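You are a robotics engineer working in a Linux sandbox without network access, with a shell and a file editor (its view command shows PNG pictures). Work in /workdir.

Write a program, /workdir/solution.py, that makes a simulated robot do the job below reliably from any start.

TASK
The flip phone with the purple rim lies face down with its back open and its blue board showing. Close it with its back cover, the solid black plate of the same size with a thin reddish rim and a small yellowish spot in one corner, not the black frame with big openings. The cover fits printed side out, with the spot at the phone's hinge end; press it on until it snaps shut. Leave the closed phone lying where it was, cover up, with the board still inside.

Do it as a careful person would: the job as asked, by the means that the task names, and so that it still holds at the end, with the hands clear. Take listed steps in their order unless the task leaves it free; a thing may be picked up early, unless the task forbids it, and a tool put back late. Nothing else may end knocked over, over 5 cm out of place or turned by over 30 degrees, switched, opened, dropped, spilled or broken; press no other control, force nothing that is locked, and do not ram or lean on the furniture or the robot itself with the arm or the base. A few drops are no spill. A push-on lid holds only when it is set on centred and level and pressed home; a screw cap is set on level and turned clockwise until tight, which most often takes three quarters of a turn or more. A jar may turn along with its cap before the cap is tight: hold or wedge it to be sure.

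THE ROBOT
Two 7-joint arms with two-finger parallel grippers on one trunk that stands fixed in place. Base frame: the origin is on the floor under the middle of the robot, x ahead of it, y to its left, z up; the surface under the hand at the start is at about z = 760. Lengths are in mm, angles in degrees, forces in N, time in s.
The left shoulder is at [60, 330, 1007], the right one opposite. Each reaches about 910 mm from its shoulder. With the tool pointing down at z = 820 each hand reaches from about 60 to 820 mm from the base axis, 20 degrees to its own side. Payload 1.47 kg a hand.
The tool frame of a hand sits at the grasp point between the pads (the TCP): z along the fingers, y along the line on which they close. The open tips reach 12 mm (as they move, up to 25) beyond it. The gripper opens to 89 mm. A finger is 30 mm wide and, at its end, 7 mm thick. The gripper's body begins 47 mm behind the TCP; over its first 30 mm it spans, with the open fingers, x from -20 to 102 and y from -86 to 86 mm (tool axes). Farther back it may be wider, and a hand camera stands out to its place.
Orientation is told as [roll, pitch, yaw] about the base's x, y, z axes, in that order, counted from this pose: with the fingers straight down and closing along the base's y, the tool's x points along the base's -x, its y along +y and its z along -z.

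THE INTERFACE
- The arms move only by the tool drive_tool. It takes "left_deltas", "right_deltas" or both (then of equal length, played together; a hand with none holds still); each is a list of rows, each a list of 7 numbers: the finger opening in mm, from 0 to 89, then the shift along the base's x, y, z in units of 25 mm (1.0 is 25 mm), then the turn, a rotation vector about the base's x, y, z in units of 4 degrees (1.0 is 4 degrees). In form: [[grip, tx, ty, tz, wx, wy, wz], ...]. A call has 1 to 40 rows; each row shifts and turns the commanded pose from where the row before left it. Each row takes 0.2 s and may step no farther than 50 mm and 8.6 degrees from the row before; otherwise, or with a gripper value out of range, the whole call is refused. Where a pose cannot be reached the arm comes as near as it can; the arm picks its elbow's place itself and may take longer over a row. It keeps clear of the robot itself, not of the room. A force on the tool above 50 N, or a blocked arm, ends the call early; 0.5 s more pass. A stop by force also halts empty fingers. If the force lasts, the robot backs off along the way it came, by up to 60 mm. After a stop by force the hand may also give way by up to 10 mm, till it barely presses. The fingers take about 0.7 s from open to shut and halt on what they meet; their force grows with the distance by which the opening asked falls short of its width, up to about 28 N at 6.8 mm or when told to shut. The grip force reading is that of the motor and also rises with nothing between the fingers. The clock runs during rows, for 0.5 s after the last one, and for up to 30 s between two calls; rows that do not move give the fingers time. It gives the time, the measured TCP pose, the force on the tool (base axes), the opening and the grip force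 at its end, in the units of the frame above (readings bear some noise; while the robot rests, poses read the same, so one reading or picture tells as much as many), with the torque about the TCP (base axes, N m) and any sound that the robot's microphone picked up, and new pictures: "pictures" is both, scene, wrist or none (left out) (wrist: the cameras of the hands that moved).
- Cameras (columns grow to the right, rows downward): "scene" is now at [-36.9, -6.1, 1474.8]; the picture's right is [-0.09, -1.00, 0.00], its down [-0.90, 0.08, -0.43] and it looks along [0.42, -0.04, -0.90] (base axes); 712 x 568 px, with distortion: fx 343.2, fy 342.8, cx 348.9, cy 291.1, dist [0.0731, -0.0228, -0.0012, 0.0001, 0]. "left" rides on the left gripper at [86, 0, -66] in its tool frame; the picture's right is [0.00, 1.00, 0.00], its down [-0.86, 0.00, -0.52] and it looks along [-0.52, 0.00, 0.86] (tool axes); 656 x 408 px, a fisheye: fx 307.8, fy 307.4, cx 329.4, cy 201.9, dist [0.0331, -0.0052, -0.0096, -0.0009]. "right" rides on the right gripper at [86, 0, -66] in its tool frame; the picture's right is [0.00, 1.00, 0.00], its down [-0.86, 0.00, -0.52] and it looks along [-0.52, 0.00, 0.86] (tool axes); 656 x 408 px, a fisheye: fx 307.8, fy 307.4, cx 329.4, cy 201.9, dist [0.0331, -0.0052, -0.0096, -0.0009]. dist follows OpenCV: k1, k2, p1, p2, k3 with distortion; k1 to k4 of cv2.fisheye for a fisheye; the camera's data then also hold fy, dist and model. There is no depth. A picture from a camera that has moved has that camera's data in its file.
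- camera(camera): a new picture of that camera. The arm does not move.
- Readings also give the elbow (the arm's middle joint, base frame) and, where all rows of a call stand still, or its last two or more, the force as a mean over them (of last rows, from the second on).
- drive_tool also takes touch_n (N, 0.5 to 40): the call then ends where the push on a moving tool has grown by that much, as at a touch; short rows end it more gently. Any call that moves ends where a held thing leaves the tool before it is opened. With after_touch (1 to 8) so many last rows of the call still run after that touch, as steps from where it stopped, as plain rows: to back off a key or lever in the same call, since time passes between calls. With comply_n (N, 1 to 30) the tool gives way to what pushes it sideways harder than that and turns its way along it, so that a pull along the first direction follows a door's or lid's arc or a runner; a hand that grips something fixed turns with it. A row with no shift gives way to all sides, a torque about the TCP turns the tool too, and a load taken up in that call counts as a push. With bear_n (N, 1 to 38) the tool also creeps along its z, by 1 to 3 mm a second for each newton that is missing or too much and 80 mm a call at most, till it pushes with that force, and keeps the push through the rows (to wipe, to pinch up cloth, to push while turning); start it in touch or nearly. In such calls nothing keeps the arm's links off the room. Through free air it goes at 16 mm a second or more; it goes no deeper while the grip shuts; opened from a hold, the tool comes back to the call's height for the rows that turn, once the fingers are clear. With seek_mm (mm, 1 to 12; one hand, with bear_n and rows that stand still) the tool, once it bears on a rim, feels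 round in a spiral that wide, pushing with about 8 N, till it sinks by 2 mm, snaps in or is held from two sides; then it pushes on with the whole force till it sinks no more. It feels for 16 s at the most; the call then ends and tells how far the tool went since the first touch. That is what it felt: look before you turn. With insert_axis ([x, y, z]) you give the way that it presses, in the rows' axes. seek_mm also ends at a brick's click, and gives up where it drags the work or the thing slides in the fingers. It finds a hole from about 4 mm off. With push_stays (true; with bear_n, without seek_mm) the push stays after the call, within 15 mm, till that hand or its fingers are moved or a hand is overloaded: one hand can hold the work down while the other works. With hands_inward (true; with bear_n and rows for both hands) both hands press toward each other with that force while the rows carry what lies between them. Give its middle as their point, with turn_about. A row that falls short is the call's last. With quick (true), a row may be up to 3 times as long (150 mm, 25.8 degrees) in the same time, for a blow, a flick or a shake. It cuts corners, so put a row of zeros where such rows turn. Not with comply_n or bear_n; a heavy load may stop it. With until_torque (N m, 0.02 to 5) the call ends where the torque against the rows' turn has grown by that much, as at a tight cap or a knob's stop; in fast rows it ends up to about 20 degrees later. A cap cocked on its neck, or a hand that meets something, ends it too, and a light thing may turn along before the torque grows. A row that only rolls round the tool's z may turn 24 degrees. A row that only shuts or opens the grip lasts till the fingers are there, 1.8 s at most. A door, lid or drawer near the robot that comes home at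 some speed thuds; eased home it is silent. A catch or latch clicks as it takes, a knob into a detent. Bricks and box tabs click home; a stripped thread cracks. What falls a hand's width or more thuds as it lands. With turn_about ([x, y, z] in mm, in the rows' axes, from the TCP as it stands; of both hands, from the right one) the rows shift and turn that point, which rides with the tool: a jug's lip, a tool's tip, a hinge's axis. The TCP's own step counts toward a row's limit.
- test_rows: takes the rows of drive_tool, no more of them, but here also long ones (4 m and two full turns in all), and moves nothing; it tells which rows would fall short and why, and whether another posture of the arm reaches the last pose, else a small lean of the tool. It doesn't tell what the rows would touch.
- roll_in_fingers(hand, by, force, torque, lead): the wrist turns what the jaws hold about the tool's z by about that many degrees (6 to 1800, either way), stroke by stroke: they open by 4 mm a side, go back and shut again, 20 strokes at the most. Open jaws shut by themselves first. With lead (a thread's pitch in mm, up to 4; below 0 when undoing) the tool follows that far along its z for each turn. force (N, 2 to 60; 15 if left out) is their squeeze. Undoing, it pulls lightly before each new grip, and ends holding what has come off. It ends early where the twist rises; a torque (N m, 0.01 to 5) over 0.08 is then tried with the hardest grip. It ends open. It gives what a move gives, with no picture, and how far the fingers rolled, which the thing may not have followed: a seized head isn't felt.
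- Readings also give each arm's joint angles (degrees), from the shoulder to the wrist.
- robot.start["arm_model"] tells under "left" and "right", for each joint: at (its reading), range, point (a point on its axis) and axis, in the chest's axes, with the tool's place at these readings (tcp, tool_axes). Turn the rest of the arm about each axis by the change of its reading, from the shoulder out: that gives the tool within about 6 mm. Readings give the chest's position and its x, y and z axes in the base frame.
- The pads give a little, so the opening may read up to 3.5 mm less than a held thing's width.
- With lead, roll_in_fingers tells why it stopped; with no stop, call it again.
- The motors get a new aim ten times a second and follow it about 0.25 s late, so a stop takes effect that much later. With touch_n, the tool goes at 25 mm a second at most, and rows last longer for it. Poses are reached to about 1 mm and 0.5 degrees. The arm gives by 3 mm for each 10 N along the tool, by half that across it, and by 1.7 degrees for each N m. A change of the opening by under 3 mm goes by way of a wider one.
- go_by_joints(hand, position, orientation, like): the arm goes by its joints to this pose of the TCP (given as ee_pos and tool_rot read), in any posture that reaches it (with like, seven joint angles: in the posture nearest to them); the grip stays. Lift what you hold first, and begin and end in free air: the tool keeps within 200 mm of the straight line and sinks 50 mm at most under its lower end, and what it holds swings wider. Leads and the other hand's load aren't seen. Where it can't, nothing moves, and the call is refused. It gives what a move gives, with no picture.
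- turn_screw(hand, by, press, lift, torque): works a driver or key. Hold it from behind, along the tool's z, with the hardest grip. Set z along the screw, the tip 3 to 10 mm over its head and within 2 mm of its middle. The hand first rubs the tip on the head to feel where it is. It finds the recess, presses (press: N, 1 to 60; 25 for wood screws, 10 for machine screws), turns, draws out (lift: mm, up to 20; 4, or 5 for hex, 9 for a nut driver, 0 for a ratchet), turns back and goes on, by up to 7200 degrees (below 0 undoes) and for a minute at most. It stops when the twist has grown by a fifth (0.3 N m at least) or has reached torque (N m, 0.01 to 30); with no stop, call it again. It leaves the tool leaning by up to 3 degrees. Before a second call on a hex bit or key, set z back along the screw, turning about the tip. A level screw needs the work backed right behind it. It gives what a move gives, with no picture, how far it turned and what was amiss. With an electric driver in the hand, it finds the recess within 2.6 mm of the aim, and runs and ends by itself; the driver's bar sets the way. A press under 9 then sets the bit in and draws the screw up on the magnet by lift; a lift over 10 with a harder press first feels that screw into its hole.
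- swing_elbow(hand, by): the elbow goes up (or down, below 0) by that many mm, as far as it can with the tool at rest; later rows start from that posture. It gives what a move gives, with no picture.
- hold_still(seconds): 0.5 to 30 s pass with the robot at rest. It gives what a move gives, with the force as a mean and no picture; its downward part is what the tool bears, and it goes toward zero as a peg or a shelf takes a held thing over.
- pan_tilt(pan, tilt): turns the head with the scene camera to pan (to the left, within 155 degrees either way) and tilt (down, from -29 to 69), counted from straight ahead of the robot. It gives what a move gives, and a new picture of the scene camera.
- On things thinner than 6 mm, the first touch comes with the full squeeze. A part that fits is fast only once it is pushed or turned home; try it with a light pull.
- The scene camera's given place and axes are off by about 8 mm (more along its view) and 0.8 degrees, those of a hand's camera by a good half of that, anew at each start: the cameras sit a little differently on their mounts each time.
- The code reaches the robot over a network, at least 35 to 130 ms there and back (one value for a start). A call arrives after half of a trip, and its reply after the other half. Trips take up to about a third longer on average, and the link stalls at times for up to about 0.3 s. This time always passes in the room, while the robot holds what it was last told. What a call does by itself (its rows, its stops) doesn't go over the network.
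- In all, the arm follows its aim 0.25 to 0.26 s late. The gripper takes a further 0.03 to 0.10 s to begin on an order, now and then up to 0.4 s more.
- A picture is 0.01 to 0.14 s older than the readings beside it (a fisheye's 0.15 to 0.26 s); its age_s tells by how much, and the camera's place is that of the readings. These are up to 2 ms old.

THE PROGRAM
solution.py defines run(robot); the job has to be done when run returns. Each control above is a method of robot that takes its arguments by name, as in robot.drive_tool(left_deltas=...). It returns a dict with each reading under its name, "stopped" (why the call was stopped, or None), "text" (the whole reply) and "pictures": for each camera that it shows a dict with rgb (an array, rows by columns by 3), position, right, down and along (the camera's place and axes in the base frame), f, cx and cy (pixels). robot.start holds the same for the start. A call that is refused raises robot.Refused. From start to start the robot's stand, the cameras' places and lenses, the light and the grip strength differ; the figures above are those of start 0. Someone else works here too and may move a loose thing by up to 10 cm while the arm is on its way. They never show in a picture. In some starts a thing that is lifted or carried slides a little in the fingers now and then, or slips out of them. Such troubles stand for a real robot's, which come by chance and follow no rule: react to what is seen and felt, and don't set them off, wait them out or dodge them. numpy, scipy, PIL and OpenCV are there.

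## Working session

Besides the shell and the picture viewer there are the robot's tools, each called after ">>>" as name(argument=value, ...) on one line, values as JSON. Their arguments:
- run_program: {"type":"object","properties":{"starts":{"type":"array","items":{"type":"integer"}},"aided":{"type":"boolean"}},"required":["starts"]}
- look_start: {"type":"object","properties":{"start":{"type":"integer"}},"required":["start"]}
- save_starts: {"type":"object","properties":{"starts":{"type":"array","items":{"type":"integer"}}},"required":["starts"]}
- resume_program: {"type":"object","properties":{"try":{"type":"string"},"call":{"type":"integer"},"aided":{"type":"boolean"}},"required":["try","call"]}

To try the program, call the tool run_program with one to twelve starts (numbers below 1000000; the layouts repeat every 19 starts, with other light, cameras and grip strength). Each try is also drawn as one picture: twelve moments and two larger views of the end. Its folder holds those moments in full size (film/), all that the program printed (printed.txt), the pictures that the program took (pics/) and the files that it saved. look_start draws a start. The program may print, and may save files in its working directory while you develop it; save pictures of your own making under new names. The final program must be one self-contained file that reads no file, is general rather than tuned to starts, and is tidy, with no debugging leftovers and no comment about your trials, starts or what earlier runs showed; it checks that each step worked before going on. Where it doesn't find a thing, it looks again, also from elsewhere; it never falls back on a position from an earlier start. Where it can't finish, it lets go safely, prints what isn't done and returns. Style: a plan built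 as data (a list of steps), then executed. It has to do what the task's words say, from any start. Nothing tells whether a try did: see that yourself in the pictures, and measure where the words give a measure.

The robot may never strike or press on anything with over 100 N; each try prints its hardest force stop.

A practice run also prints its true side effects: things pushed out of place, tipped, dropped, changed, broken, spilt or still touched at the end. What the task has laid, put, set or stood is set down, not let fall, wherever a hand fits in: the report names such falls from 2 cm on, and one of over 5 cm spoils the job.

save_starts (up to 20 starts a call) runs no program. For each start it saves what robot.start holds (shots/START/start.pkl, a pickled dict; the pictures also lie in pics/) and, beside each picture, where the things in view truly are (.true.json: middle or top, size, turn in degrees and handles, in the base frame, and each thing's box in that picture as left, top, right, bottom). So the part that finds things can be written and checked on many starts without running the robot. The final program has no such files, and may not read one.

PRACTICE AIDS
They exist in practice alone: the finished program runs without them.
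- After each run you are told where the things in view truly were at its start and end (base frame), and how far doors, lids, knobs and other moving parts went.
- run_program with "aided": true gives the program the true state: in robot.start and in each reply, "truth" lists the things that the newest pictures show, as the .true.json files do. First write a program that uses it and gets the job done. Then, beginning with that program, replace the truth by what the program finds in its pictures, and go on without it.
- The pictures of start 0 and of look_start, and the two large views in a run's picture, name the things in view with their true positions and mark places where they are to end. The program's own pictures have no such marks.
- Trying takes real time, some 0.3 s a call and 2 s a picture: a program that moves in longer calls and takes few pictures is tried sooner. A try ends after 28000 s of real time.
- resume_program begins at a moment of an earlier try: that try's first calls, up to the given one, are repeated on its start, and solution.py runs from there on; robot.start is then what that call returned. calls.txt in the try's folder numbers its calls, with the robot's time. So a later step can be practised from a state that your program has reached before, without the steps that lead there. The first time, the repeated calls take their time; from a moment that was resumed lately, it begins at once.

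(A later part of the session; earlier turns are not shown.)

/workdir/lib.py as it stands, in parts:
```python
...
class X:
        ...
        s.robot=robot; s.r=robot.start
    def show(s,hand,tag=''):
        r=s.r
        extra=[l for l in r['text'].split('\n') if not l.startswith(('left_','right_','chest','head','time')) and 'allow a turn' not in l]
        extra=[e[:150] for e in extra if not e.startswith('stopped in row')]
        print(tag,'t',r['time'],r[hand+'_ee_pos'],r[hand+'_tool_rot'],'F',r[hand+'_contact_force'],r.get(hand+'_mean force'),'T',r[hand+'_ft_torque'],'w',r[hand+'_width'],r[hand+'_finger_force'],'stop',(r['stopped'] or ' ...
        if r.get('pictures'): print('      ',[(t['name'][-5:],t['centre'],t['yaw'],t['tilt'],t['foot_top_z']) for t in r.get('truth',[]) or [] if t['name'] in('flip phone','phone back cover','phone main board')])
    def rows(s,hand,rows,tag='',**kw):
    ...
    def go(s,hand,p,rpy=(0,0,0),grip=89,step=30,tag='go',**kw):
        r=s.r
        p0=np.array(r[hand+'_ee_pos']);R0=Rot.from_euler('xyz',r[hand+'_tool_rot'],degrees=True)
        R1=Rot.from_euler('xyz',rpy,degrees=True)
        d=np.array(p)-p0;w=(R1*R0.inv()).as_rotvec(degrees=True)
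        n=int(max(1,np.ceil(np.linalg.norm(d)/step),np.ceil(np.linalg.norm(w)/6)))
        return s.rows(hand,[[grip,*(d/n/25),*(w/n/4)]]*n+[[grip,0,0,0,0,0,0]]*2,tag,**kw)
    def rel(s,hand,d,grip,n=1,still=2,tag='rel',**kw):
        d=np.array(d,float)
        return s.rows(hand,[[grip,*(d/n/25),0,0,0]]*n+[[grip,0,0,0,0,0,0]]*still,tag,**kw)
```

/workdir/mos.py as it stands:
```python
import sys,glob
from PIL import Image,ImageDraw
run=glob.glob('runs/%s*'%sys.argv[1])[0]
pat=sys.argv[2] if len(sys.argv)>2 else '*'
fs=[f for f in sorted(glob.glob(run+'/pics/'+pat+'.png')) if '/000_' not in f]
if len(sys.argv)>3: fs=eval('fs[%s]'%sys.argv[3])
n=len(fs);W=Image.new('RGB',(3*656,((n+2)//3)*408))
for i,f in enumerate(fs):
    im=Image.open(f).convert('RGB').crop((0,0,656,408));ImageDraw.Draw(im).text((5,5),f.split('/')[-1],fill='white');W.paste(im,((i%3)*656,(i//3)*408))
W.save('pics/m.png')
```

```bash
cd /workdir; grep -v -E '^(go|rel|open|down)' runs/005*/printed.txt | sed "s/('phone'[^)]*)//; s/('board'[^)]*)//" | cut -c1-170
```

```text
===== 51 0.5
touch t 8.0 [430.3, -80.1, 781.5] [0.0, 0.0, 0.0] F [-0.4, -1.0, 0.5] None T [-0.01, 0.01, 0.0] w 57.7 0.0 stop stopped in row 9 ( []
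close t 10.5 [429.8, -79.7, 783.2] [0.0, 0.0, 0.0] F [0.3, -1.3, 1.6] [-0.47, -0.37, 2.25] T [-0.02, 0.01, 0.01] w 51.3 0.3 stop  []
lift t 12.6 [430.2, -80.0, 793.9] [0.0, 0.0, 0.0] F [0.9, 0.0, -0.7] [-0.12, 0.18, 0.12] T [-0.02, 0.01, 0.02] w 50.8 0.2 stop  []
       [, ('cover', [430.0, -80.0, 761.0], 90.0, 0, [760.0, 762.0]), ]
===== 50 0.5
touch t 19.5 [430.1, -79.7, 781.6] [0.1, 0.0, 0.0] F [0.4, 0.3, 0.1] None T [-0.02, 0.01, 0.02] w 58.0 0.0 stop stopped in row 8 ( []
close t 26.5 [430.8, -79.6, 784.0] [0.1, -0.1, 0.0] F [-0.5, -0.4, 4.4] [-0.45, -0.95, 4.15] T [-0.06, 0.03, 0.01] w 50.3 1.1 stop  []
lift t 28.7 [430.1, -79.9, 793.5] [0.1, 0.0, 0.0] F [0.9, 0.0, 1.0] [0.04, -0.14, 0.41] T [0.02, 0.03, 0.02] w 50.3 0.1 stop  []
       [, ('cover', [429.0, -80.0, 761.0], 90.0, 0, [760.0, 762.0]), ]
===== 49 0.5
touch t 35.6 [429.9, -79.9, 781.6] [0.0, 0.0, 0.0] F [-1.1, -0.1, 0.8] None T [0.03, 0.02, 0.0] w 58.6 0.1 stop stopped in row 9 ( []
close t 38.1 [430.7, -80.3, 784.4] [0.0, -0.1, 0.0] F [-0.5, -2.0, 5.7] [-0.37, -1.12, 4.77] T [-0.02, 0.03, 0.02] w 49.0 1.7 stop  []
lift t 40.2 [430.1, -80.2, 794.4] [0.0, 0.0, 0.0] F [0.1, 0.3, -0.4] [-0.36, -0.2, -0.07] T [0.04, -0.01, -0.03] w 48.6 0.0 stop  []
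       [, ('cover', [428.0, -80.0, 761.0], 90.0, 0, [760.0, 762.0]), ]
===== 48 0.5
touch t 47.1 [430.0, -80.0, 781.4] [-0.1, 0.0, 0.0] F [-0.5, 0.6, -0.3] None T [0.01, 0.0, -0.01] w 58.5 0.1 stop stopped in row 9 ( []
close t 49.6 [431.0, -78.9, 784.6] [0.1, -0.1, 0.0] F [-0.9, 0.6, 3.2] [-0.22, 0.8, 4.28] T [0.03, 0.07, -0.04] w 47.8 0.4 stop  []
lift t 51.7 [429.9, -80.4, 793.5] [-0.1, 0.0, 0.0] F [0.2, 0.5, -0.5] [0.27, -0.1, 0.28] T [0.01, 0.01, 0.0] w 47.8 0.1 stop  []
       [, ('cover', [428.0, -80.0, 761.0], 91.0, 0, [760.0, 762.0]), ]
===== 50 -0.5
touch t 58.6 [430.1, -79.6, 781.8] [0.0, 0.0, 0.0] F [-0.3, 0.3, 0.7] None T [-0.02, 0.01, -0.01] w 57.5 0.0 stop stopped in row 7 ( []
close t 61.1 [430.5, -79.2, 784.2] [0.0, -0.1, 0.0] F [-1.0, 0.0, 4.7] [-0.83, -0.26, 4.26] T [-0.06, 0.0, 0.04] w 50.1 0.4 stop  []
lift t 63.2 [430.2, -80.3, 793.4] [0.0, 0.0, 0.0] F [-0.2, 0.0, -0.4] [0.08, -0.22, 0.1] T [-0.03, 0.01, -0.03] w 49.4 0.0 stop  []
       [, ('cover', [428.0, -80.0, 761.0], 91.0, 0, [760.0, 762.0]), ]
===== 48 -1.5
touch t 70.2 [429.3, -81.1, 781.7] [-0.1, 0.0, 0.0] F [-0.4, 0.2, 0.9] None T [0.0, 0.0, -0.01] w 57.7 0.2 stop stopped in row 7 ( []
close t 72.7 [430.6, -80.4, 784.5] [-0.1, -0.1, 0.0] F [-2.4, -2.3, 9.5] [-1.16, -1.73, 8.49] T [-0.12, 0.06, 0.0] w 48.2 2.6 stop  []
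lift t 74.1 [428.7, -80.6, 785.0] [0.0, 0.0, 0.0] F [0.1, 0.2, -0.2] None T [0.01, -0.01, 0.05] w 47.5 0.1 stop stopped in row 5 ( []
       [, ('cover', [428.0, -81.0, 761.0], 90.0, 0, [760.0, 762.0]), ]
===== 46 -3
touch t 80.6 [429.2, -81.5, 781.7] [0.1, 0.0, 0.0] F [0.1, 0.8, 1.1] None T [-0.06, -0.02, 0.01] w 57.5 0.1 stop stopped in row 2 ( []
close t 83.0 [430.2, -81.1, 784.6] [0.1, 0.0, -0.1] F [-1.8, -2.1, 14.0] [-2.14, -1.65, 11.9] T [-0.18, 0.07, -0.02] w 47.4 4.0 stop  []
lift t 84.7 [427.8, -82.1, 786.4] [0.0, 0.2, -0.1] F [-0.6, 0.4, 0.5] None T [-0.02, -0.01, -0.01] w 45.5 0.1 stop stopped in row 6 ( []
       [, ('cover', [428.0, -81.0, 761.0], 90.0, 0, [760.0, 762.0]), ]
```

```bash
cd /workdir; python3 -c "
from PIL import Image
a=Image.open('runs/004_start0/pics/005_right.png').crop((180,140,480,400)).resize((1200,1040),Image.LANCZOS).point(lambda v:int(255*(v/255)**0.55))
a.save('pics/z.png')
"
cat > exp.py <<'E'
def campose(campos,look,up):
    # tool pose that puts the hand camera at campos looking along look, picture's up ~ up
    a=np.array(look,float);a/=np.linalg.norm(a);u=np.array(up,float);d=-(u-a*(u@a));d/=np.linalg.norm(d);r=np.cross(d,a)
    C=np.c_[r,d,a];Ct=np.c_[[0,1,0],[-0.856,0,-0.517],[-0.517,0,0.856]]
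    Rt=C@Ct.T;p=np.array(campos)-Rt@[86,0,-66]
    R0=np.diag([-1,1,-1.])
    return p,Rot.from_matrix(Rt@R0.T).as_euler('xyz',degrees=True)
def run(robot):
    x=X(robot)
    T={t['name']:t for t in robot.start['truth']}
    c=np.array(T['phone back cover']['centre']);p=np.array(T['flip phone']['centre'])
    R='right'
    x.go('left',[400,300,1050])
    x.go('left',[400,250,1000],(-90,0,0))
    x.go(R,[330,-50,1000],grip=50)
    x.go('left',[420,80,960],(-90,0,0),pictures='wrist')
    x.go('left',[420,30,940],(-90,0,0),pictures='wrist')
    x.go('left',[420,10,940],(-90,0,0),pictures='wrist')
    x.go('left',[420,130,940],(-90,0,0))
    x.go(R,[330,-50,1000],(0,0,-90),grip=50)
    x.go('left',[420,20,940],(-90,0,0),pictures='wrist')
    x.go('left',[420,0,930],(-90,0,0),pictures='wrist')
    x.go('left',[420,250,1000],(-90,0,0))
    x.go('left',[400,300,1050])
    x.go(R,[430,-50,950],grip=89)
    x.go(R,c+[80,0,40],(0,50,0),pictures='wrist')
    x.go(R,c+[140,0,35],(0,60,0),pictures='wrist')
E
cat lib.py exp.py > solution.py
```

```text
(no output)
```

View /workdir/pics/z.png

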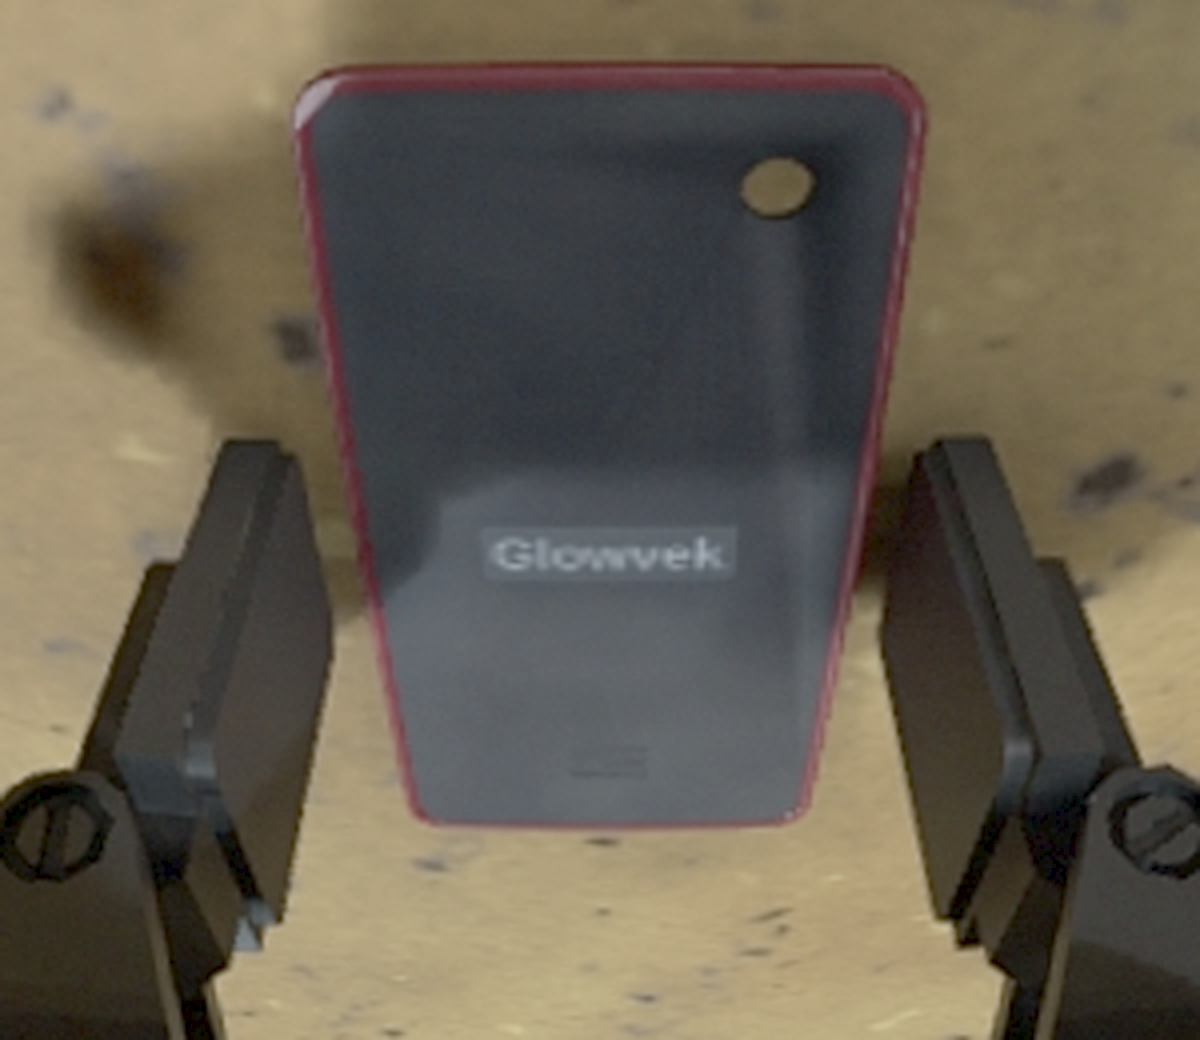

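>>> run_program(starts=[8], aided=true)

```text
start 8: the program ran to its end; ended at 38 s after 15 calls; force stops 0; side effects: none; picture: runs/006_start8/film.png
truly, at the start (base frame, mm): flip phone middle [380.0, 100.0, 773.0], turned 90.0 degrees; alcohol spray trigger middle [540.0, 370.0, 940.0], turned to -0.0 degrees (shut 0.0, open 20.0); alcohol spray middle [540.0, 400.0, 872.0], turned 90.0 degrees; dead battery tin middle [535.0, 318.0, 777.0], turned 90.0 degrees; phone back cover middle [380.0, -80.0, 761.0], turned 90.0 degrees; parts tray middle [535.0, 200.0, 768.0], turned 90.0 degrees; flux brush middle [685.0, 430.0, 765.0], turned 94.0 degrees; folded bubble wrap middle [706.0, 214.0, 768.0], turned 73.0 degrees; toothbrush middle [730.0, 410.0, 768.0], turned 98.0 degrees; inverter carton middle [630.0, -329.0, 796.0], turned 105.0 degrees; bright round cell middle [759.0, 164.0, 785.0], turned 70.0 degrees; battery spring pins middle [370.0, 92.0, 775.0], slid to -0.0 (shut 0.0, open 3.0); card reader case lid middle [758.0, 175.0, 775.0], turned 117.0 degrees; glue tube middle [725.0, 123.0, 782.0], turned 58.0 degrees; phone main board middle [380.0, 100.0, 774.0], turned 90.0 degrees; card reader middle [758.0, 175.0, 765.0], turned 117.0 degrees
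truly, at the end (base frame, mm): flip phone middle [380.0, 100.0, 773.0], turned 90.0 degrees; phone back cover middle [380.0, -80.0, 761.0], turned 90.0 degrees; alcohol spray trigger middle [540.0, 370.0, 940.0], turned to -0.0 degrees (shut 0.0, open 20.0); plastic jar middle [678.0, 12.0, 801.0], turned 86.0 degrees; loudspeaker middle [701.0, -54.0, 773.0], turned 90.0 degrees; battery spring pins middle [370.0, 92.0, 775.0], slid to -0.0 (shut 0.0, open 3.0); phone main board middle [380.0, 100.0, 774.0], turned 90.0 degrees; flip phone lid middle [380.0, 100.0, 763.0], turned to -0.0 degrees (shut 0.0, open 160.0); navy round cell middle [707.0, -177.0, 769.0], turned 92.0 degrees; tissue wisp middle [732.0, -153.0, 771.0]; display spring pins middle [338.0, 100.0, 771.0], slid to -0.0 (shut 0.0, open 1.0); card reader board middle [750.0, -110.0, 761.0], turned 86.0 degrees; screen guard pack middle [671.0, -272.0, 763.0], turned 100.0 degrees; alcohol spray middle [540.0, 400.0, 872.0], turned 90.0 degrees; radio board middle [708.0, 99.0, 761.0], turned 98.0 degrees; tissue shred middle [744.0, -207.0, 771.0]
truly, parts that move: alcohol spray trigger turns from 0 (shut) to 20 (open) degrees: -0 at the start, -0 to -0 on the way, -0 at the end; battery spring pins slides from 0 (shut) to 3 (open) mm: -0 at the start, -0 to -0 on the way, -0 at the end; flip phone lid turns from 0 (shut) to 160 (open) degrees: -0 at the start, -0 to -0 on the way, -0 at the end; display spring pins slides from 0 (shut) to 1 (open) mm: -0 at the start, -0 to -0 on the way, -0 at the end
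 773.0], 90.0, 0, [767.0, 779.0]), ('board', [380.0, 100.0, 774.0], 90.0, 4, [767.0, 781.0]), ('cover', [380.0, -80.0, 761.0], 90.0, 0, [760.0, 762.0])]
go t 13.4 [420.8, 9.4, 940.8] [-90.2, -0.1, 0.1] F [-0.7, -0.3, -0.1] [0.29, -0.01, 0.43] T [0.0, 0.03, 0.01] w 88.6 0.1 stop  []
       [('phone', [380.0, 100.0, 773.0], 90.0, 0, [767.0, 779.0]), ('board', [380.0, 100.0, 774.0], 90.0, 4, [767.0, 781.0]), ('cover', [380.0, -80.0, 761.0], 90.0, 0, [760.0, 762.0])]
go t 15.5 [420.4, 131.6, 940.4] [-89.8, -0.1, -0.1] F [0.2, -0.3, 0.4] [0.02, 0.47, 0.16] T [0.0, 0.0, 0.0] w 88.6 0.1 stop  []
go t 19.6 [330.8, -51.7, 999.8] [-0.1, 0.0, -89.8] F [0.3, 0.5, -0.7] [0.16, 0.09, -0.18] T [-0.02, 0.0, 0.0] w 50.1 0.0 stop  []
go t 21.4 [418.7, 18.7, 939.7] [-90.2, 0.4, 0.0] F [-0.3, -0.5, -0.5] [-0.04, -0.03, 0.18] T [-0.01, -0.02, -0.01] w 88.6 0.1 stop  []
       [('phone', [380.0, 100.0, 773.0], 90.0, 0, [767.0, 779.0]), ('board', [380.0, 100.0, 774.0], 90.0, 4, [767.0, 781.0]), ('cover', [380.0, -80.0, 761.0], 90.0, 0, [760.0, 762.0])]
go t 22.7 [420.6, 1.1, 929.6] [-89.7, -0.1, 0.0] F [-0.2, -0.1, 0.0] [-0.05, -0.68, 0.25] T [0.02, -0.02, 0.0] w 88.6 0.0 stop  []
       [('phone', [380.0, 100.0, 773.0], 90.0, 0, [767.0, 779.0]), ('cover', [380.0, -80.0, 761.0], 90.0, 0, [760.0, 762.0]), ('board', [380.0, 100.0, 774.0], 90.0, 4, [767.0, 781.0])]
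go t 25.5 [420.7, 247.5, 1001.1] [-90.2, -0.1, -0.2] F [-0.4, 0.0, 0.2] [-0.01, 0.58, 0.03] T [-0.01, 0.01, 0.01] w 88.6 0.1 stop  []
go t 29.8 [399.3, 300.7, 1049.4] [0.1, -0.2, 0.3] F [-0.5, 1.3, -0.6] [-0.19, 0.41, -0.53] T [-0.01, 0.01, 0.02] w 88.6 0.2 stop  []
go t 33.8 [430.8, -50.8, 949.7] [0.0, 0.1, -0.1] F [0.4, -0.2, -0.3] [0.03, 0.18, 0.03] T [0.04, 0.02, 0.05] w 88.8 0.1 stop  []
go t 36.7 [460.0, -79.2, 802.9] [-0.1, 49.7, 0.1] F [0.0, -0.4, 0.5] [0.06, 0.51, 0.05] T [0.04, 0.01, -0.02] w 88.8 0.0 stop  []
       [('phone', [380.0, 100.0, 773.0], 90.0, 0, [767.0, 779.0]), ('cover', [380.0, -80.0, 761.0], 90.0, 0, [760.0, 762.0]), ('board', [380.0, 100.0, 774.0], 90.0, 4, [767.0, 781.0])]
go t 38.1 [501.3, -79.2, 798.2] [0.1, 56.7, 0.0] F [0.0, 0.0, 0.3] None T [0.0, 0.03, 0.01] w 88.8 0.1 stop  ['right hand out of reach, approached as far as the arm can: row 3 (row 3: the arm is stretched; short by 18.0 mm and 3.0 degrees)']
       [('phone', [380.0, 100.0, 773.0], 90.0, 0, [767.0, 779.0]), ('cover', [380.0, -80.0, 761.0], 90.0, 0, [760.0, 762.0]), ('board', [380.0, 100.0, 774.0], 90.0, 4, [767.0, 781.0])]
```

```bash
cd /workdir; python3 mos.py 006; python3 -c "
from PIL import Image
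Image.open('pics/m.png').point(lambda v:int(255*(v/255)**0.6)).save('pics/m.png')"
```

```text
(no output)
```

View /workdir/pics/m.png

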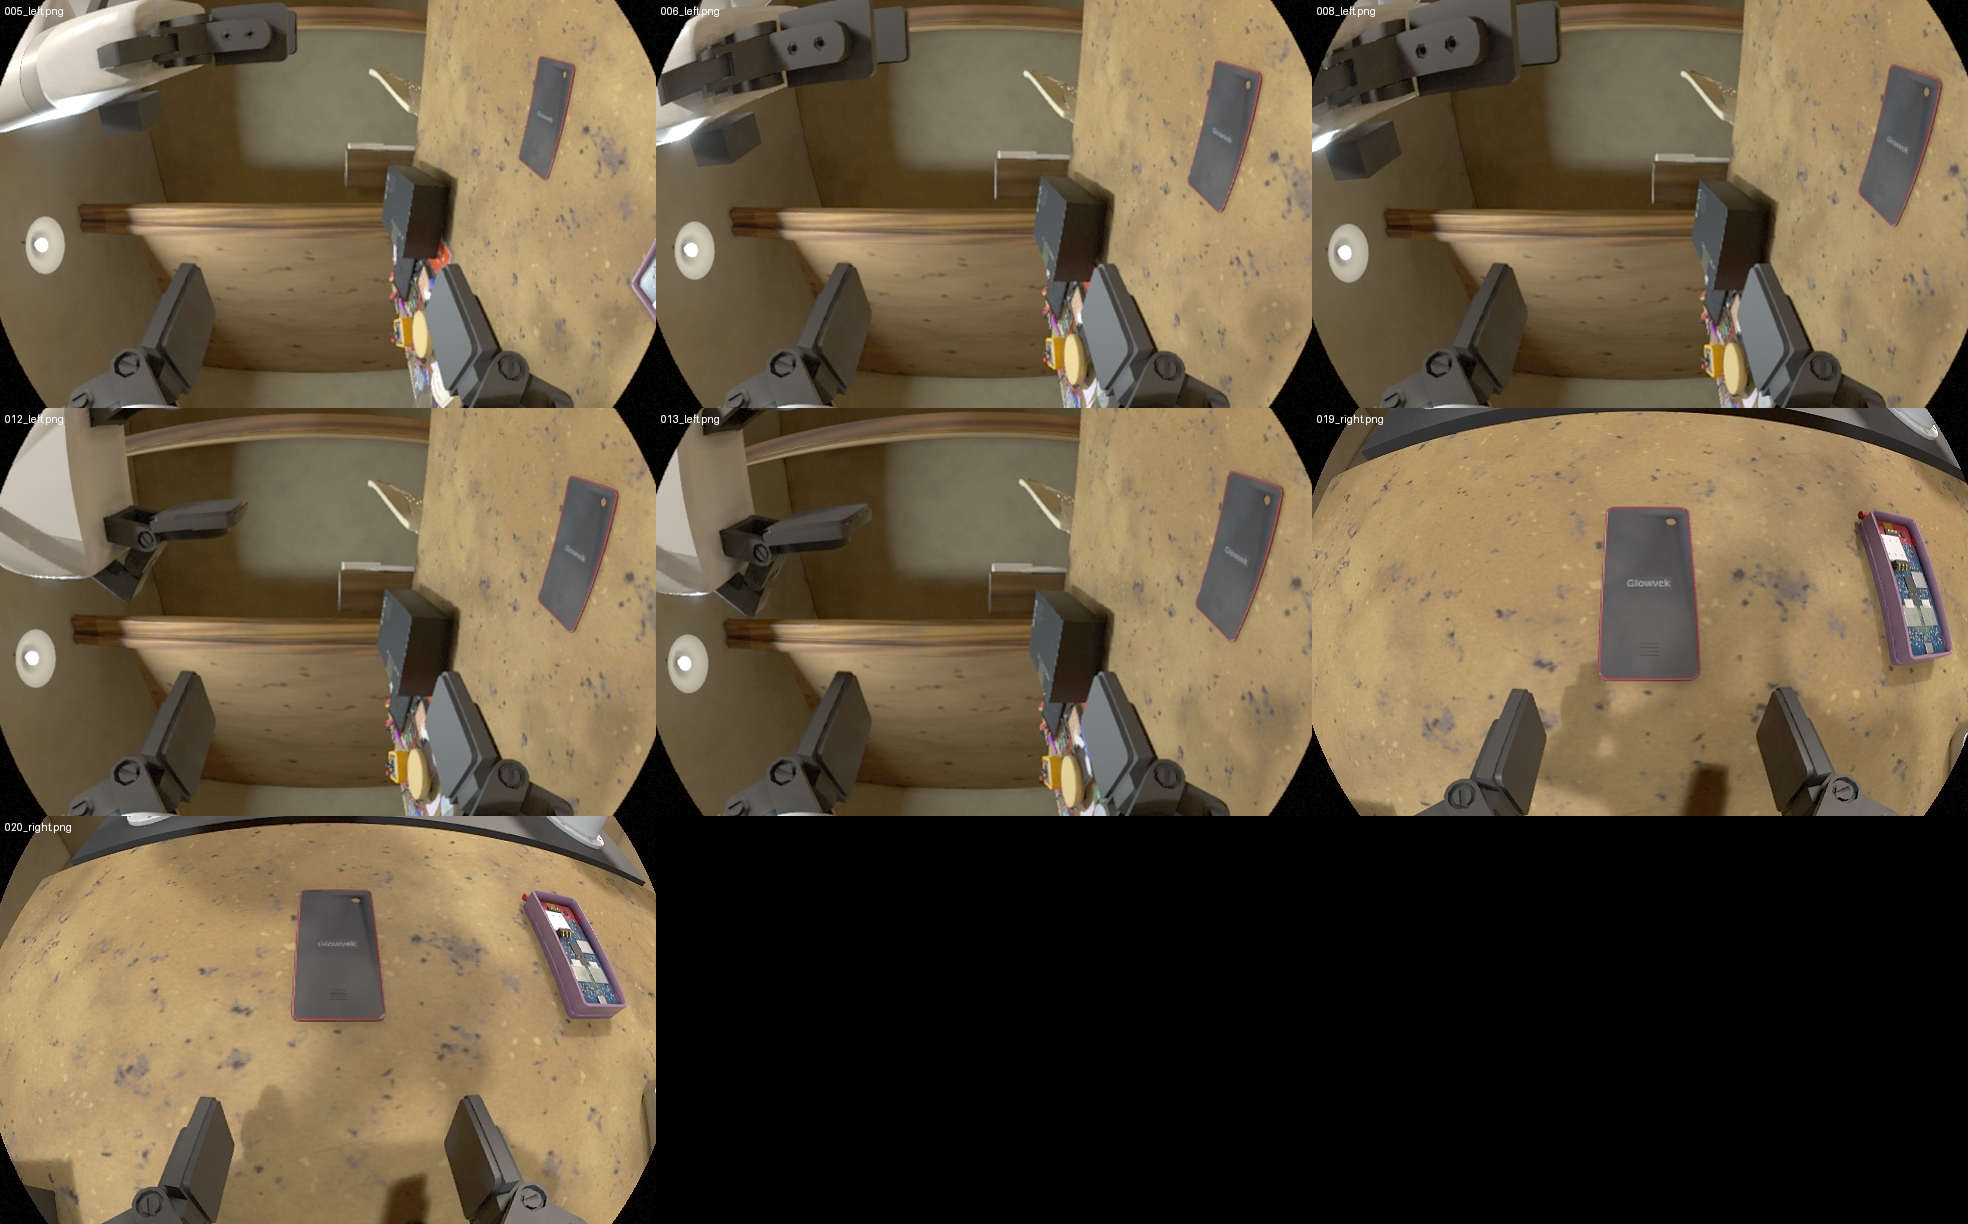

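```bash
cd /workdir; python3 - <<'E'
s=open('lib.py').read()
s=s.replace("    def show(s,hand,tag=''):\n","    def show(s,hand,tag=''):\n        if tag in ('go','rel'): return\n")
s=s.replace("(t['name'][-5:],t['centre'],t['yaw'],t['tilt'],t['foot_top_z'])","(t['name'][-5:],t['centre'],t['yaw'],t['tilt'])").replace("in('flip phone','phone back cover','phone main board')","in('flip phone','phone back cover')")
open('lib.py','w').write(s)
E
cat > exp.py <<'E'
def run(robot):
    x=X(robot)
    T={t['name']:t for t in robot.start['truth']}
    c=np.array(T['phone back cover']['centre']);p=np.array(T['flip phone']['centre'])
    x.go('left',[400,300,1100])
    R='right'
    x.go(R,[c[0],c[1],800],grip=58)
    for th in (3,8,15,25,35,45):
        t=np.radians(th);g=49
        h=22*np.cos(t)+15*np.sin(t); dx=22*np.sin(t)-15*np.cos(t)
        print('=====',th,h)
        x.go(R,[c[0]+dx,c[1],760+h+12],(0,th,0),grip=58)
        x.go(R,[c[0]+dx,c[1],760+h+5],(0,th,0),grip=58)
        x.rel(R,[0,0,-15],58,n=15,still=0,touch_n=2,tag='touch')
        x.rel(R,[0,0,0],g,n=1,still=4,tag='close')
        r=x.rel(R,[0,0,10],g,n=5,tag='lift',pictures='wrist')
        x.rel(R,[0,0,-8],g,n=4)
        x.rel(R,[0,0,0],58,n=1)
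        x.rel(R,[0,0,10],58,n=1)
E
cat lib.py exp.py > solution.py
```

```text
(no output)
```

>>> run_program(starts=[8], aided=true)

```text
start 8: the program ran to its end; ended at 84 s after 50 calls; force stops 0; side effects: none; picture: runs/007_start8/film.png
truly, at the start (base frame, mm): flip phone middle [380.0, 100.0, 773.0], turned 90.0 degrees; alcohol spray trigger middle [540.0, 370.0, 940.0], turned to -0.0 degrees (shut 0.0, open 20.0); alcohol spray middle [540.0, 400.0, 872.0], turned 90.0 degrees; dead battery tin middle [535.0, 318.0, 777.0], turned 90.0 degrees; phone back cover middle [380.0, -80.0, 761.0], turned 90.0 degrees; parts tray middle [535.0, 200.0, 768.0], turned 90.0 degrees; flux brush middle [685.0, 430.0, 765.0], turned 94.0 degrees; folded bubble wrap middle [706.0, 214.0, 768.0], turned 73.0 degrees; toothbrush middle [730.0, 410.0, 768.0], turned 98.0 degrees; inverter carton middle [630.0, -329.0, 796.0], turned 105.0 degrees; bright round cell middle [759.0, 164.0, 785.0], turned 70.0 degrees; battery spring pins middle [370.0, 92.0, 775.0], slid to -0.0 (shut 0.0, open 3.0); card reader case lid middle [758.0, 175.0, 775.0], turned 117.0 degrees; glue tube middle [725.0, 123.0, 782.0], turned 58.0 degrees; phone main board middle [380.0, 100.0, 774.0], turned 90.0 degrees; card reader middle [758.0, 175.0, 765.0], turned 117.0 degrees
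truly, at the end (base frame, mm): flip phone middle [380.0, 100.0, 773.0], turned 90.0 degrees; phone back cover middle [379.0, -80.0, 761.0], turned 90.0 degrees; battery spring pins middle [370.0, 92.0, 775.0], slid to -0.0 (shut 0.0, open 3.0); phone main board middle [380.0, 100.0, 774.0], turned 90.0 degrees; flip phone lid middle [380.0, 100.0, 763.0], turned to -0.0 degrees (shut 0.0, open 160.0); display spring pins middle [338.0, 100.0, 771.0], slid to -0.0 (shut 0.0, open 1.0); alcohol spray trigger middle [540.0, 370.0, 940.0], turned to -0.0 degrees (shut 0.0, open 20.0); plastic jar middle [678.0, 12.0, 801.0], turned 86.0 degrees; alcohol spray middle [540.0, 400.0, 872.0], turned 90.0 degrees; loudspeaker middle [701.0, -54.0, 773.0], turned 90.0 degrees; parts tray middle [535.0, 200.0, 768.0], turned 90.0 degrees; navy round cell middle [707.0, -177.0, 769.0], turned 92.0 degrees; small display frame middle [719.0, -110.0, 761.0], turned 102.0 degrees; screen guard pack middle [671.0, -272.0, 763.0], turned 100.0 degrees; inverter carton middle [630.0, -329.0, 796.0], turned 105.0 degrees; tissue wisp middle [732.0, -153.0, 771.0]
truly, parts that move: alcohol spray trigger turns from 0 (shut) to 20 (open) degrees: -0 at the start, -0 to -0 on the way, -0 at the end; battery spring pins slides from 0 (shut) to 3 (open) mm: -0 at the start, -0 to -0 on the way, -0 at the end; flip phone lid turns from 0 (shut) to 160 (open) degrees: -0 at the start, -0 to -0 on the way, -0 at the end; display spring pins slides from 0 (shut) to 1 (open) mm: -0 at the start, -0 to -0 on the way, -0 at the end
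stop stopped in row 7 ( []
close t 24.5 [367.7, -80.7, 784.4] [0.0, 7.6, 0.0] F [-0.1, -1.0, 3.1] [0.02, -0.4, 2.95] T [-0.02, -0.06, -0.03] w 51.9 5.8 stop  []
lift t 26.4 [368.1, -80.1, 792.6] [0.0, 7.7, 0.0] F [0.1, 0.6, -0.3] [-0.05, 0.44, 0.07] T [0.02, 0.0, -0.02] w 48.9 0.1 stop stopped in row 7 ( []
       [('phone', [380.0, 100.0, 773.0], 90.0, 0), ('cover', [380.0, -81.0, 761.0], 90.0, 0)]
===== 15 25.132653854897313
touch t 36.1 [371.4, -80.7, 784.6] [-0.1, 15.3, 0.0] F [0.1, 0.0, 0.6] None T [0.02, 0.0, -0.02] w 57.8 0.1 stop stopped in row 7 ( []
close t 37.9 [372.4, -80.3, 785.7] [0.0, 15.3, 0.0] F [-0.2, -0.3, 3.3] [-0.75, 0.23, 2.65] T [0.0, 0.0, -0.01] w 52.2 7.1 stop  []
lift t 40.0 [371.3, -80.8, 796.6] [-0.1, 15.3, 0.0] F [-0.2, 1.2, 0.6] [0.18, -0.25, -0.01] T [0.02, -0.02, 0.02] w 52.2 7.1 stop  []
       [('phone', [380.0, 100.0, 773.0], 90.0, 0), ('cover', [379.0, -81.0, 772.0], 90.0, 0)]
===== 25 26.27804524091679
touch t 49.6 [374.4, -81.6, 785.9] [-0.1, 25.0, 0.0] F [0.8, 0.1, -0.2] None T [-0.04, 0.03, 0.01] w 58.0 0.1 stop stopped in row 9 ( []
close t 51.4 [374.6, -81.4, 787.0] [0.0, 24.9, 0.0] F [0.3, 0.0, 2.7] [-0.01, -0.21, 2.36] T [0.01, -0.01, -0.01] w 52.0 5.6 stop  []
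lift t 53.5 [374.7, -82.2, 795.5] [-0.1, 25.0, -0.1] F [-1.0, -0.7, 1.0] [-0.2, -0.09, -0.01] T [-0.01, -0.03, 0.04] w 52.0 5.5 stop  []
       [('phone', [380.0, 100.0, 773.0], 90.0, 0), ('cover', [379.0, -82.0, 769.0], 90.0, 0)]
===== 35 26.62499151962351
touch t 62.6 [379.2, -80.6, 786.3] [0.2, 34.7, 0.3] F [0.0, -0.5, -0.6] None T [0.02, -0.02, -0.03] w 58.5 0.2 stop stopped in row 7 ( []
close t 64.5 [379.8, -80.1, 787.1] [0.0, 34.6, 0.1] F [0.1, -1.9, 2.5] [0.46, -1.15, 2.43] T [-0.01, -0.01, 0.03] w 52.0 7.7 stop  []
lift t 66.5 [378.6, -81.1, 796.5] [0.1, 34.7, 0.2] F [0.2, 0.3, -0.2] [0.03, 0.49, 0.04] T [0.01, -0.02, 0.01] w 52.0 7.5 stop  []
       [('phone', [380.0, 100.0, 773.0], 90.0, 0), ('cover', [378.0, -81.0, 770.0], 90.0, 0)]
===== 45 26.162950903902257
touch t 75.9 [385.1, -80.8, 785.9] [0.0, 45.1, -0.1] F [0.4, 1.0, 0.2] None T [-0.01, 0.0, 0.04] w 57.8 0.3 stop stopped in row 8 ( []
close t 77.7 [385.7, -80.8, 786.7] [0.0, 45.1, -0.1] F [0.5, -0.1, 2.5] [0.64, 0.12, 1.5] T [0.02, -0.01, -0.01] w 52.0 7.8 stop  []
lift t 79.8 [384.7, -80.7, 795.6] [0.0, 45.1, -0.1] F [0.3, 0.1, 0.3] [-0.11, -0.24, 0.04] T [0.0, -0.02, 0.0] w 52.0 7.8 stop  []
       [('phone', [380.0, 100.0, 773.0], 90.0, 0), ('cover', [378.0, -81.0, 770.0], 90.0, 0)]
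```

```bash
cd /workdir; cat runs/007*/printed.txt | cut -c1-170
```

```text
===== 3 22.754889108244782
touch t 9.6 [366.8, -79.1, 782.3] [0.0, 3.0, -0.1] F [-0.2, 0.5, -0.4] None T [-0.03, 0.04, -0.05] w 57.9 0.2 stop stopped in row 7 ( []
close t 11.4 [367.3, -78.4, 784.5] [0.1, 2.8, -0.1] F [-0.7, -1.8, 5.5] [-0.47, -1.48, 5.6] T [-0.07, -0.11, -0.01] w 49.4 2.1 stop  []
lift t 13.5 [366.4, -78.5, 792.5] [0.0, 3.0, 0.0] F [0.4, -0.2, -0.2] [-0.27, -0.09, -0.1] T [-0.01, 0.02, 0.0] w 49.0 0.1 stop  []
       [('phone', [380.0, 100.0, 773.0], 90.0, 0), ('cover', [380.0, -79.0, 761.0], 90.0, 0)]
===== 8 23.87349402671553
touch t 22.7 [367.2, -80.9, 783.3] [0.0, 7.7, 0.0] F [-0.3, -0.8, 1.4] None T [0.04, 0.02, -0.02] w 58.2 0.2 stop stopped in row 7 ( []
close t 24.5 [367.7, -80.7, 784.4] [0.0, 7.6, 0.0] F [-0.1, -1.0, 3.1] [0.02, -0.4, 2.95] T [-0.02, -0.06, -0.03] w 51.9 5.8 stop  []
lift t 26.4 [368.1, -80.1, 792.6] [0.0, 7.7, 0.0] F [0.1, 0.6, -0.3] [-0.05, 0.44, 0.07] T [0.02, 0.0, -0.02] w 48.9 0.1 stop stopped in row 7 ( []
       [('phone', [380.0, 100.0, 773.0], 90.0, 0), ('cover', [380.0, -81.0, 761.0], 90.0, 0)]
===== 15 25.132653854897313
touch t 36.1 [371.4, -80.7, 784.6] [-0.1, 15.3, 0.0] F [0.1, 0.0, 0.6] None T [0.02, 0.0, -0.02] w 57.8 0.1 stop stopped in row 7 ( []
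close t 37.9 [372.4, -80.3, 785.7] [0.0, 15.3, 0.0] F [-0.2, -0.3, 3.3] [-0.75, 0.23, 2.65] T [0.0, 0.0, -0.01] w 52.2 7.1 stop  []
lift t 40.0 [371.3, -80.8, 796.6] [-0.1, 15.3, 0.0] F [-0.2, 1.2, 0.6] [0.18, -0.25, -0.01] T [0.02, -0.02, 0.02] w 52.2 7.1 stop  []
       [('phone', [380.0, 100.0, 773.0], 90.0, 0), ('cover', [379.0, -81.0, 772.0], 90.0, 0)]
===== 25 26.27804524091679
touch t 49.6 [374.4, -81.6, 785.9] [-0.1, 25.0, 0.0] F [0.8, 0.1, -0.2] None T [-0.04, 0.03, 0.01] w 58.0 0.1 stop stopped in row 9 ( []
close t 51.4 [374.6, -81.4, 787.0] [0.0, 24.9, 0.0] F [0.3, 0.0, 2.7] [-0.01, -0.21, 2.36] T [0.01, -0.01, -0.01] w 52.0 5.6 stop  []
lift t 53.5 [374.7, -82.2, 795.5] [-0.1, 25.0, -0.1] F [-1.0, -0.7, 1.0] [-0.2, -0.09, -0.01] T [-0.01, -0.03, 0.04] w 52.0 5.5 stop  []
       [('phone', [380.0, 100.0, 773.0], 90.0, 0), ('cover', [379.0, -82.0, 769.0], 90.0, 0)]
===== 35 26.62499151962351
touch t 62.6 [379.2, -80.6, 786.3] [0.2, 34.7, 0.3] F [0.0, -0.5, -0.6] None T [0.02, -0.02, -0.03] w 58.5 0.2 stop stopped in row 7 ( []
close t 64.5 [379.8, -80.1, 787.1] [0.0, 34.6, 0.1] F [0.1, -1.9, 2.5] [0.46, -1.15, 2.43] T [-0.01, -0.01, 0.03] w 52.0 7.7 stop  []
lift t 66.5 [378.6, -81.1, 796.5] [0.1, 34.7, 0.2] F [0.2, 0.3, -0.2] [0.03, 0.49, 0.04] T [0.01, -0.02, 0.01] w 52.0 7.5 stop  []
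       [('phone', [380.0, 100.0, 773.0], 90.0, 0), ('cover', [378.0, -81.0, 770.0], 90.0, 0)]
===== 45 26.162950903902257
touch t 75.9 [385.1, -80.8, 785.9] [0.0, 45.1, -0.1] F [0.4, 1.0, 0.2] None T [-0.01, 0.0, 0.04] w 57.8 0.3 stop stopped in row 8 ( []
close t 77.7 [385.7, -80.8, 786.7] [0.0, 45.1, -0.1] F [0.5, -0.1, 2.5] [0.64, 0.12, 1.5] T [0.02, -0.01, -0.01] w 52.0 7.8 stop  []
lift t 79.8 [384.7, -80.7, 795.6] [0.0, 45.1, -0.1] F [0.3, 0.1, 0.3] [-0.11, -0.24, 0.04] T [0.0, -0.02, 0.0] w 52.0 7.8 stop  []
       [('phone', [380.0, 100.0, 773.0], 90.0, 0), ('cover', [378.0, -81.0, 770.0], 90.0, 0)]
```

```bash
cd /workdir; cat > exp.py <<'E'
def run(robot):
    x=X(robot)
    T={t['name']:t for t in robot.start['truth']}
    c=np.array(T['phone back cover']['centre']);p=np.array(T['flip phone']['centre'])
    x.go('left',[400,300,1100])
    R='right'
    th=30;t=np.radians(th);g=48
    h=22*np.cos(t)+15*np.sin(t); dx=22*np.sin(t)-15*np.cos(t)
    def L():
        r=robot.camera(camera='left');print('   L',[(t['name'][-5:],t['centre'],t['yaw'],t['tilt'],t['foot_top_z']) for t in r['truth'] if t['name'] in('flip phone','phone back cover','phone main board')])
    x.go(R,[c[0]+dx,c[1],760+h+22],(0,th,0),grip=58)
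    x.go(R,[c[0]+dx,c[1],760+h+5],(0,th,0),grip=58)
    x.rel(R,[0,0,-15],58,n=15,still=0,touch_n=2,tag='touch')
    x.rel(R,[0,0,0],g,n=1,still=4,tag='close')
    r=x.rel(R,[0,0,40],g,n=8,tag='lift',pictures='wrist')
    x.go('left',[p[0]+30,p[1]+200,950],(-60,0,0))
    x.go('left',[p[0]+40,p[1]+100,850],(-65,0,0),grip=0,tag='left',pictures='wrist')
    x.rel(R,[0,p[1]-c[1],0],g,n=12,tag='over',pictures='wrist')
    L()
    x.rel(R,[0,0,-13],g,n=4,tag='near',pictures='wrist')
    x.rel(R,[0,0,-12],g,n=24,still=0,touch_n=1.5,tag='touch',pictures='wrist')
    L()
    for i in range(6):
        x.rel(R,[0,0,-1],g,n=1,still=3,tag='push')
    L()
    x.rel(R,[0,0,0],60,n=1,still=3,tag='open',pictures='wrist')
    x.rel(R,[0,0,30],60,n=3,still=3,tag='up',pictures='wrist')
    L()
E
cat lib.py exp.py > solution.py
```

```text
(no output)
```

>>> run_program(starts=[8], aided=true)

```text
start 8: the program ran to its end; ended at 40 s after 23 calls; force stops 0; side effects: none; picture: runs/008_start8/film.png
truly, at the start (base frame, mm): flip phone middle [380.0, 100.0, 773.0], turned 90.0 degrees; alcohol spray trigger middle [540.0, 370.0, 940.0], turned to -0.0 degrees (shut 0.0, open 20.0); alcohol spray middle [540.0, 400.0, 872.0], turned 90.0 degrees; dead battery tin middle [535.0, 318.0, 777.0], turned 90.0 degrees; phone back cover middle [380.0, -80.0, 761.0], turned 90.0 degrees; parts tray middle [535.0, 200.0, 768.0], turned 90.0 degrees; flux brush middle [685.0, 430.0, 765.0], turned 94.0 degrees; folded bubble wrap middle [706.0, 214.0, 768.0], turned 73.0 degrees; toothbrush middle [730.0, 410.0, 768.0], turned 98.0 degrees; inverter carton middle [630.0, -329.0, 796.0], turned 105.0 degrees; bright round cell middle [759.0, 164.0, 785.0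], turned 70.0 degrees; battery spring pins middle [370.0, 92.0, 775.0], slid to -0.0 (shut 0.0, open 3.0); card reader case lid middle [758.0, 175.0, 775.0], turned 117.0 degrees; glue tube middle [725.0, 123.0, 782.0], turned 58.0 degrees; phone main board middle [380.0, 100.0, 774.0], turned 90.0 degrees; card reader middle [758.0, 175.0, 765.0], turned 117.0 degrees
truly, at the end (base frame, mm): flip phone middle [380.0, 101.0, 773.0], turned 90.0 degrees; phone back cover middle [380.0, 101.0, 780.0], turned 90.0 degrees; phone main board middle [379.0, 101.0, 774.0], turned 90.0 degrees; flip phone lid middle [380.0, 101.0, 763.0], turned to -0.0 degrees (shut 0.0, open 160.0); parts tray middle [535.0, 200.0, 768.0], turned 90.0 degrees; dead battery tin middle [535.0, 318.0, 777.0], turned 90.0 degrees; alcohol spray trigger middle [540.0, 370.0, 940.0], turned to -0.0 degrees (shut 0.0, open 20.0); alcohol spray middle [540.0, 400.0, 872.0], turned 90.0 degrees; folded bubble wrap middle [706.0, 214.0, 768.0], turned 73.0 degrees; plastic jar middle [678.0, 12.0, 801.0], turned 86.0 degrees; flux brush middle [685.0, 430.0, 765.0], turned 94.0 degrees; toothbrush middle [730.0, 410.0, 768.0], turned 98.0 degrees; navy round cell middle [707.0, -177.0, 769.0], turned 92.0 degrees; soldering iron stand middle [600.0, 600.0, 779.0], turned -90.0 degrees
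truly, parts that move: alcohol spray trigger turns from 0 (shut) to 20 (open) degrees: -0 at the start, -0 to -0 on the way, -0 at the end; battery spring pins slides from 0 (shut) to 3 (open) mm: -0 at the start, -0 to -0 on the way, -0 at the end; flip phone lid turns from 0 (shut) to 160 (open) degrees: -0 at the start, -0 to -0 on the way, -0 at the end; display spring pins slides from 0 (shut) to 1 (open) mm: -0 at the start, -0 to -0 on the way, -0 at the end
.0, 102.0, 798.0], 90.0, 0)]
   L [('phone', [380.0, 100.0, 773.0], 90.0, 0, [767.0, 779.0]), ('cover', [379.0, 102.0, 798.0], 90.0, 0, [797.0, 799.0]), ('board', [380.0, 100.0, 774.0], 90.0, 4, [767.0, 781.0])]
near t 23.3 [378.1, 101.2, 812.8] [-0.2, 30.3, -0.4] F [0.3, 0.4, -0.6] [0.16, 0.11, -0.22] T [-0.01, 0.0, 0.0] w 51.8 10.3 stop  []
       [('phone', [380.0, 100.0, 773.0], 90.0, 0), ('cover', [379.0, 101.0, 787.0], 90.0, 0)]
touch t 26.6 [379.3, 100.3, 807.5] [-0.2, 30.3, -0.4] F [0.5, -0.3, 0.3] None T [-0.01, 0.01, -0.02] w 51.8 11.0 stop stopped in row 13  []
       [('phone', [380.0, 101.0, 773.0], 90.0, 0), ('cover', [380.0, 100.0, 781.0], 90.0, 0)]
   L [('phone', [380.0, 101.0, 773.0], 90.0, 0, [767.0, 779.0]), ('cover', [380.0, 100.0, 781.0], 90.0, 0, [780.0, 782.0]), ('board', [380.0, 101.0, 774.0], 90.0, 4, [767.0, 781.0])]
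push t 28.2 [379.5, 100.4, 807.3] [-0.2, 30.3, -0.4] F [-0.7, -0.6, 2.2] [-0.4, -0.1, 2.4] T [-0.01, -0.01, 0.01] w 51.8 10.7 stop  []
push t 29.6 [378.3, 100.4, 806.6] [-0.2, 30.3, -0.4] F [0.8, 1.0, 0.2] [0.13, 0.24, 0.76] T [0.0, -0.04, 0.0] w 51.8 10.7 stop  ['heard: snap']
push t 31.1 [378.3, 100.5, 806.5] [-0.1, 30.2, -0.4] F [0.5, -0.9, 4.7] [0.74, -0.9, 4.07] T [0.0, -0.01, 0.02] w 51.8 10.7 stop  []
push t 32.5 [378.3, 100.5, 806.5] [-0.1, 30.2, -0.4] F [1.0, -0.8, 3.5] [0.13, -0.67, 3.93] T [-0.01, -0.05, -0.01] w 51.8 10.5 stop  []
push t 33.9 [378.3, 100.5, 806.5] [-0.1, 30.2, -0.4] F [0.3, -1.4, 7.2] [-0.17, -1.22, 6.13] T [-0.06, -0.01, 0.02] w 51.8 11.0 stop  []
push t 35.4 [379.4, 101.5, 806.3] [-0.1, 30.2, -0.3] F [-1.6, -2.3, 9.8] [-1.09, -2.37, 10.07] T [-0.07, 0.01, 0.0] w 51.8 11.1 stop  []
   L [('phone', [380.0, 101.0, 773.0], 90.0, 0, [767.0, 779.0]), ('cover', [380.0, 101.0, 780.0], 90.0, 0, [779.0, 781.0]), ('board', [379.0, 101.0, 774.0], 90.0, 4, [767.0, 781.0])]
open t 37.6 [379.4, 101.5, 806.5] [-0.2, 30.2, -0.3] F [-0.3, 0.9, 0.7] [-0.17, -0.11, 0.13] T [0.01, 0.02, 0.02] w 60.1 0.1 stop  []
       [('phone', [380.0, 101.0, 773.0], 90.0, 0), ('cover', [380.0, 101.0, 780.0], 90.0, 0)]
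up t 39.5 [380.6, 101.0, 831.7] [-0.2, 30.2, -0.3] F [0.3, 0.4, -0.9] [0.08, -0.16, 0.34] T [-0.04, -0.02, 0.01] w 60.1 0.1 stop  []
       [('phone', [380.0, 101.0, 773.0], 90.0, 0), ('cover', [380.0, 101.0, 780.0], 90.0, 0)]
   L [('phone', [380.0, 101.0, 773.0], 90.0, 0, [767.0, 779.0]), ('cover', [380.0, 101.0, 780.0], 90.0, 0, [779.0, 781.0]), ('board', [379.0, 101.0, 774.0], 90.0, 4, [767.0, 781.0])]
```

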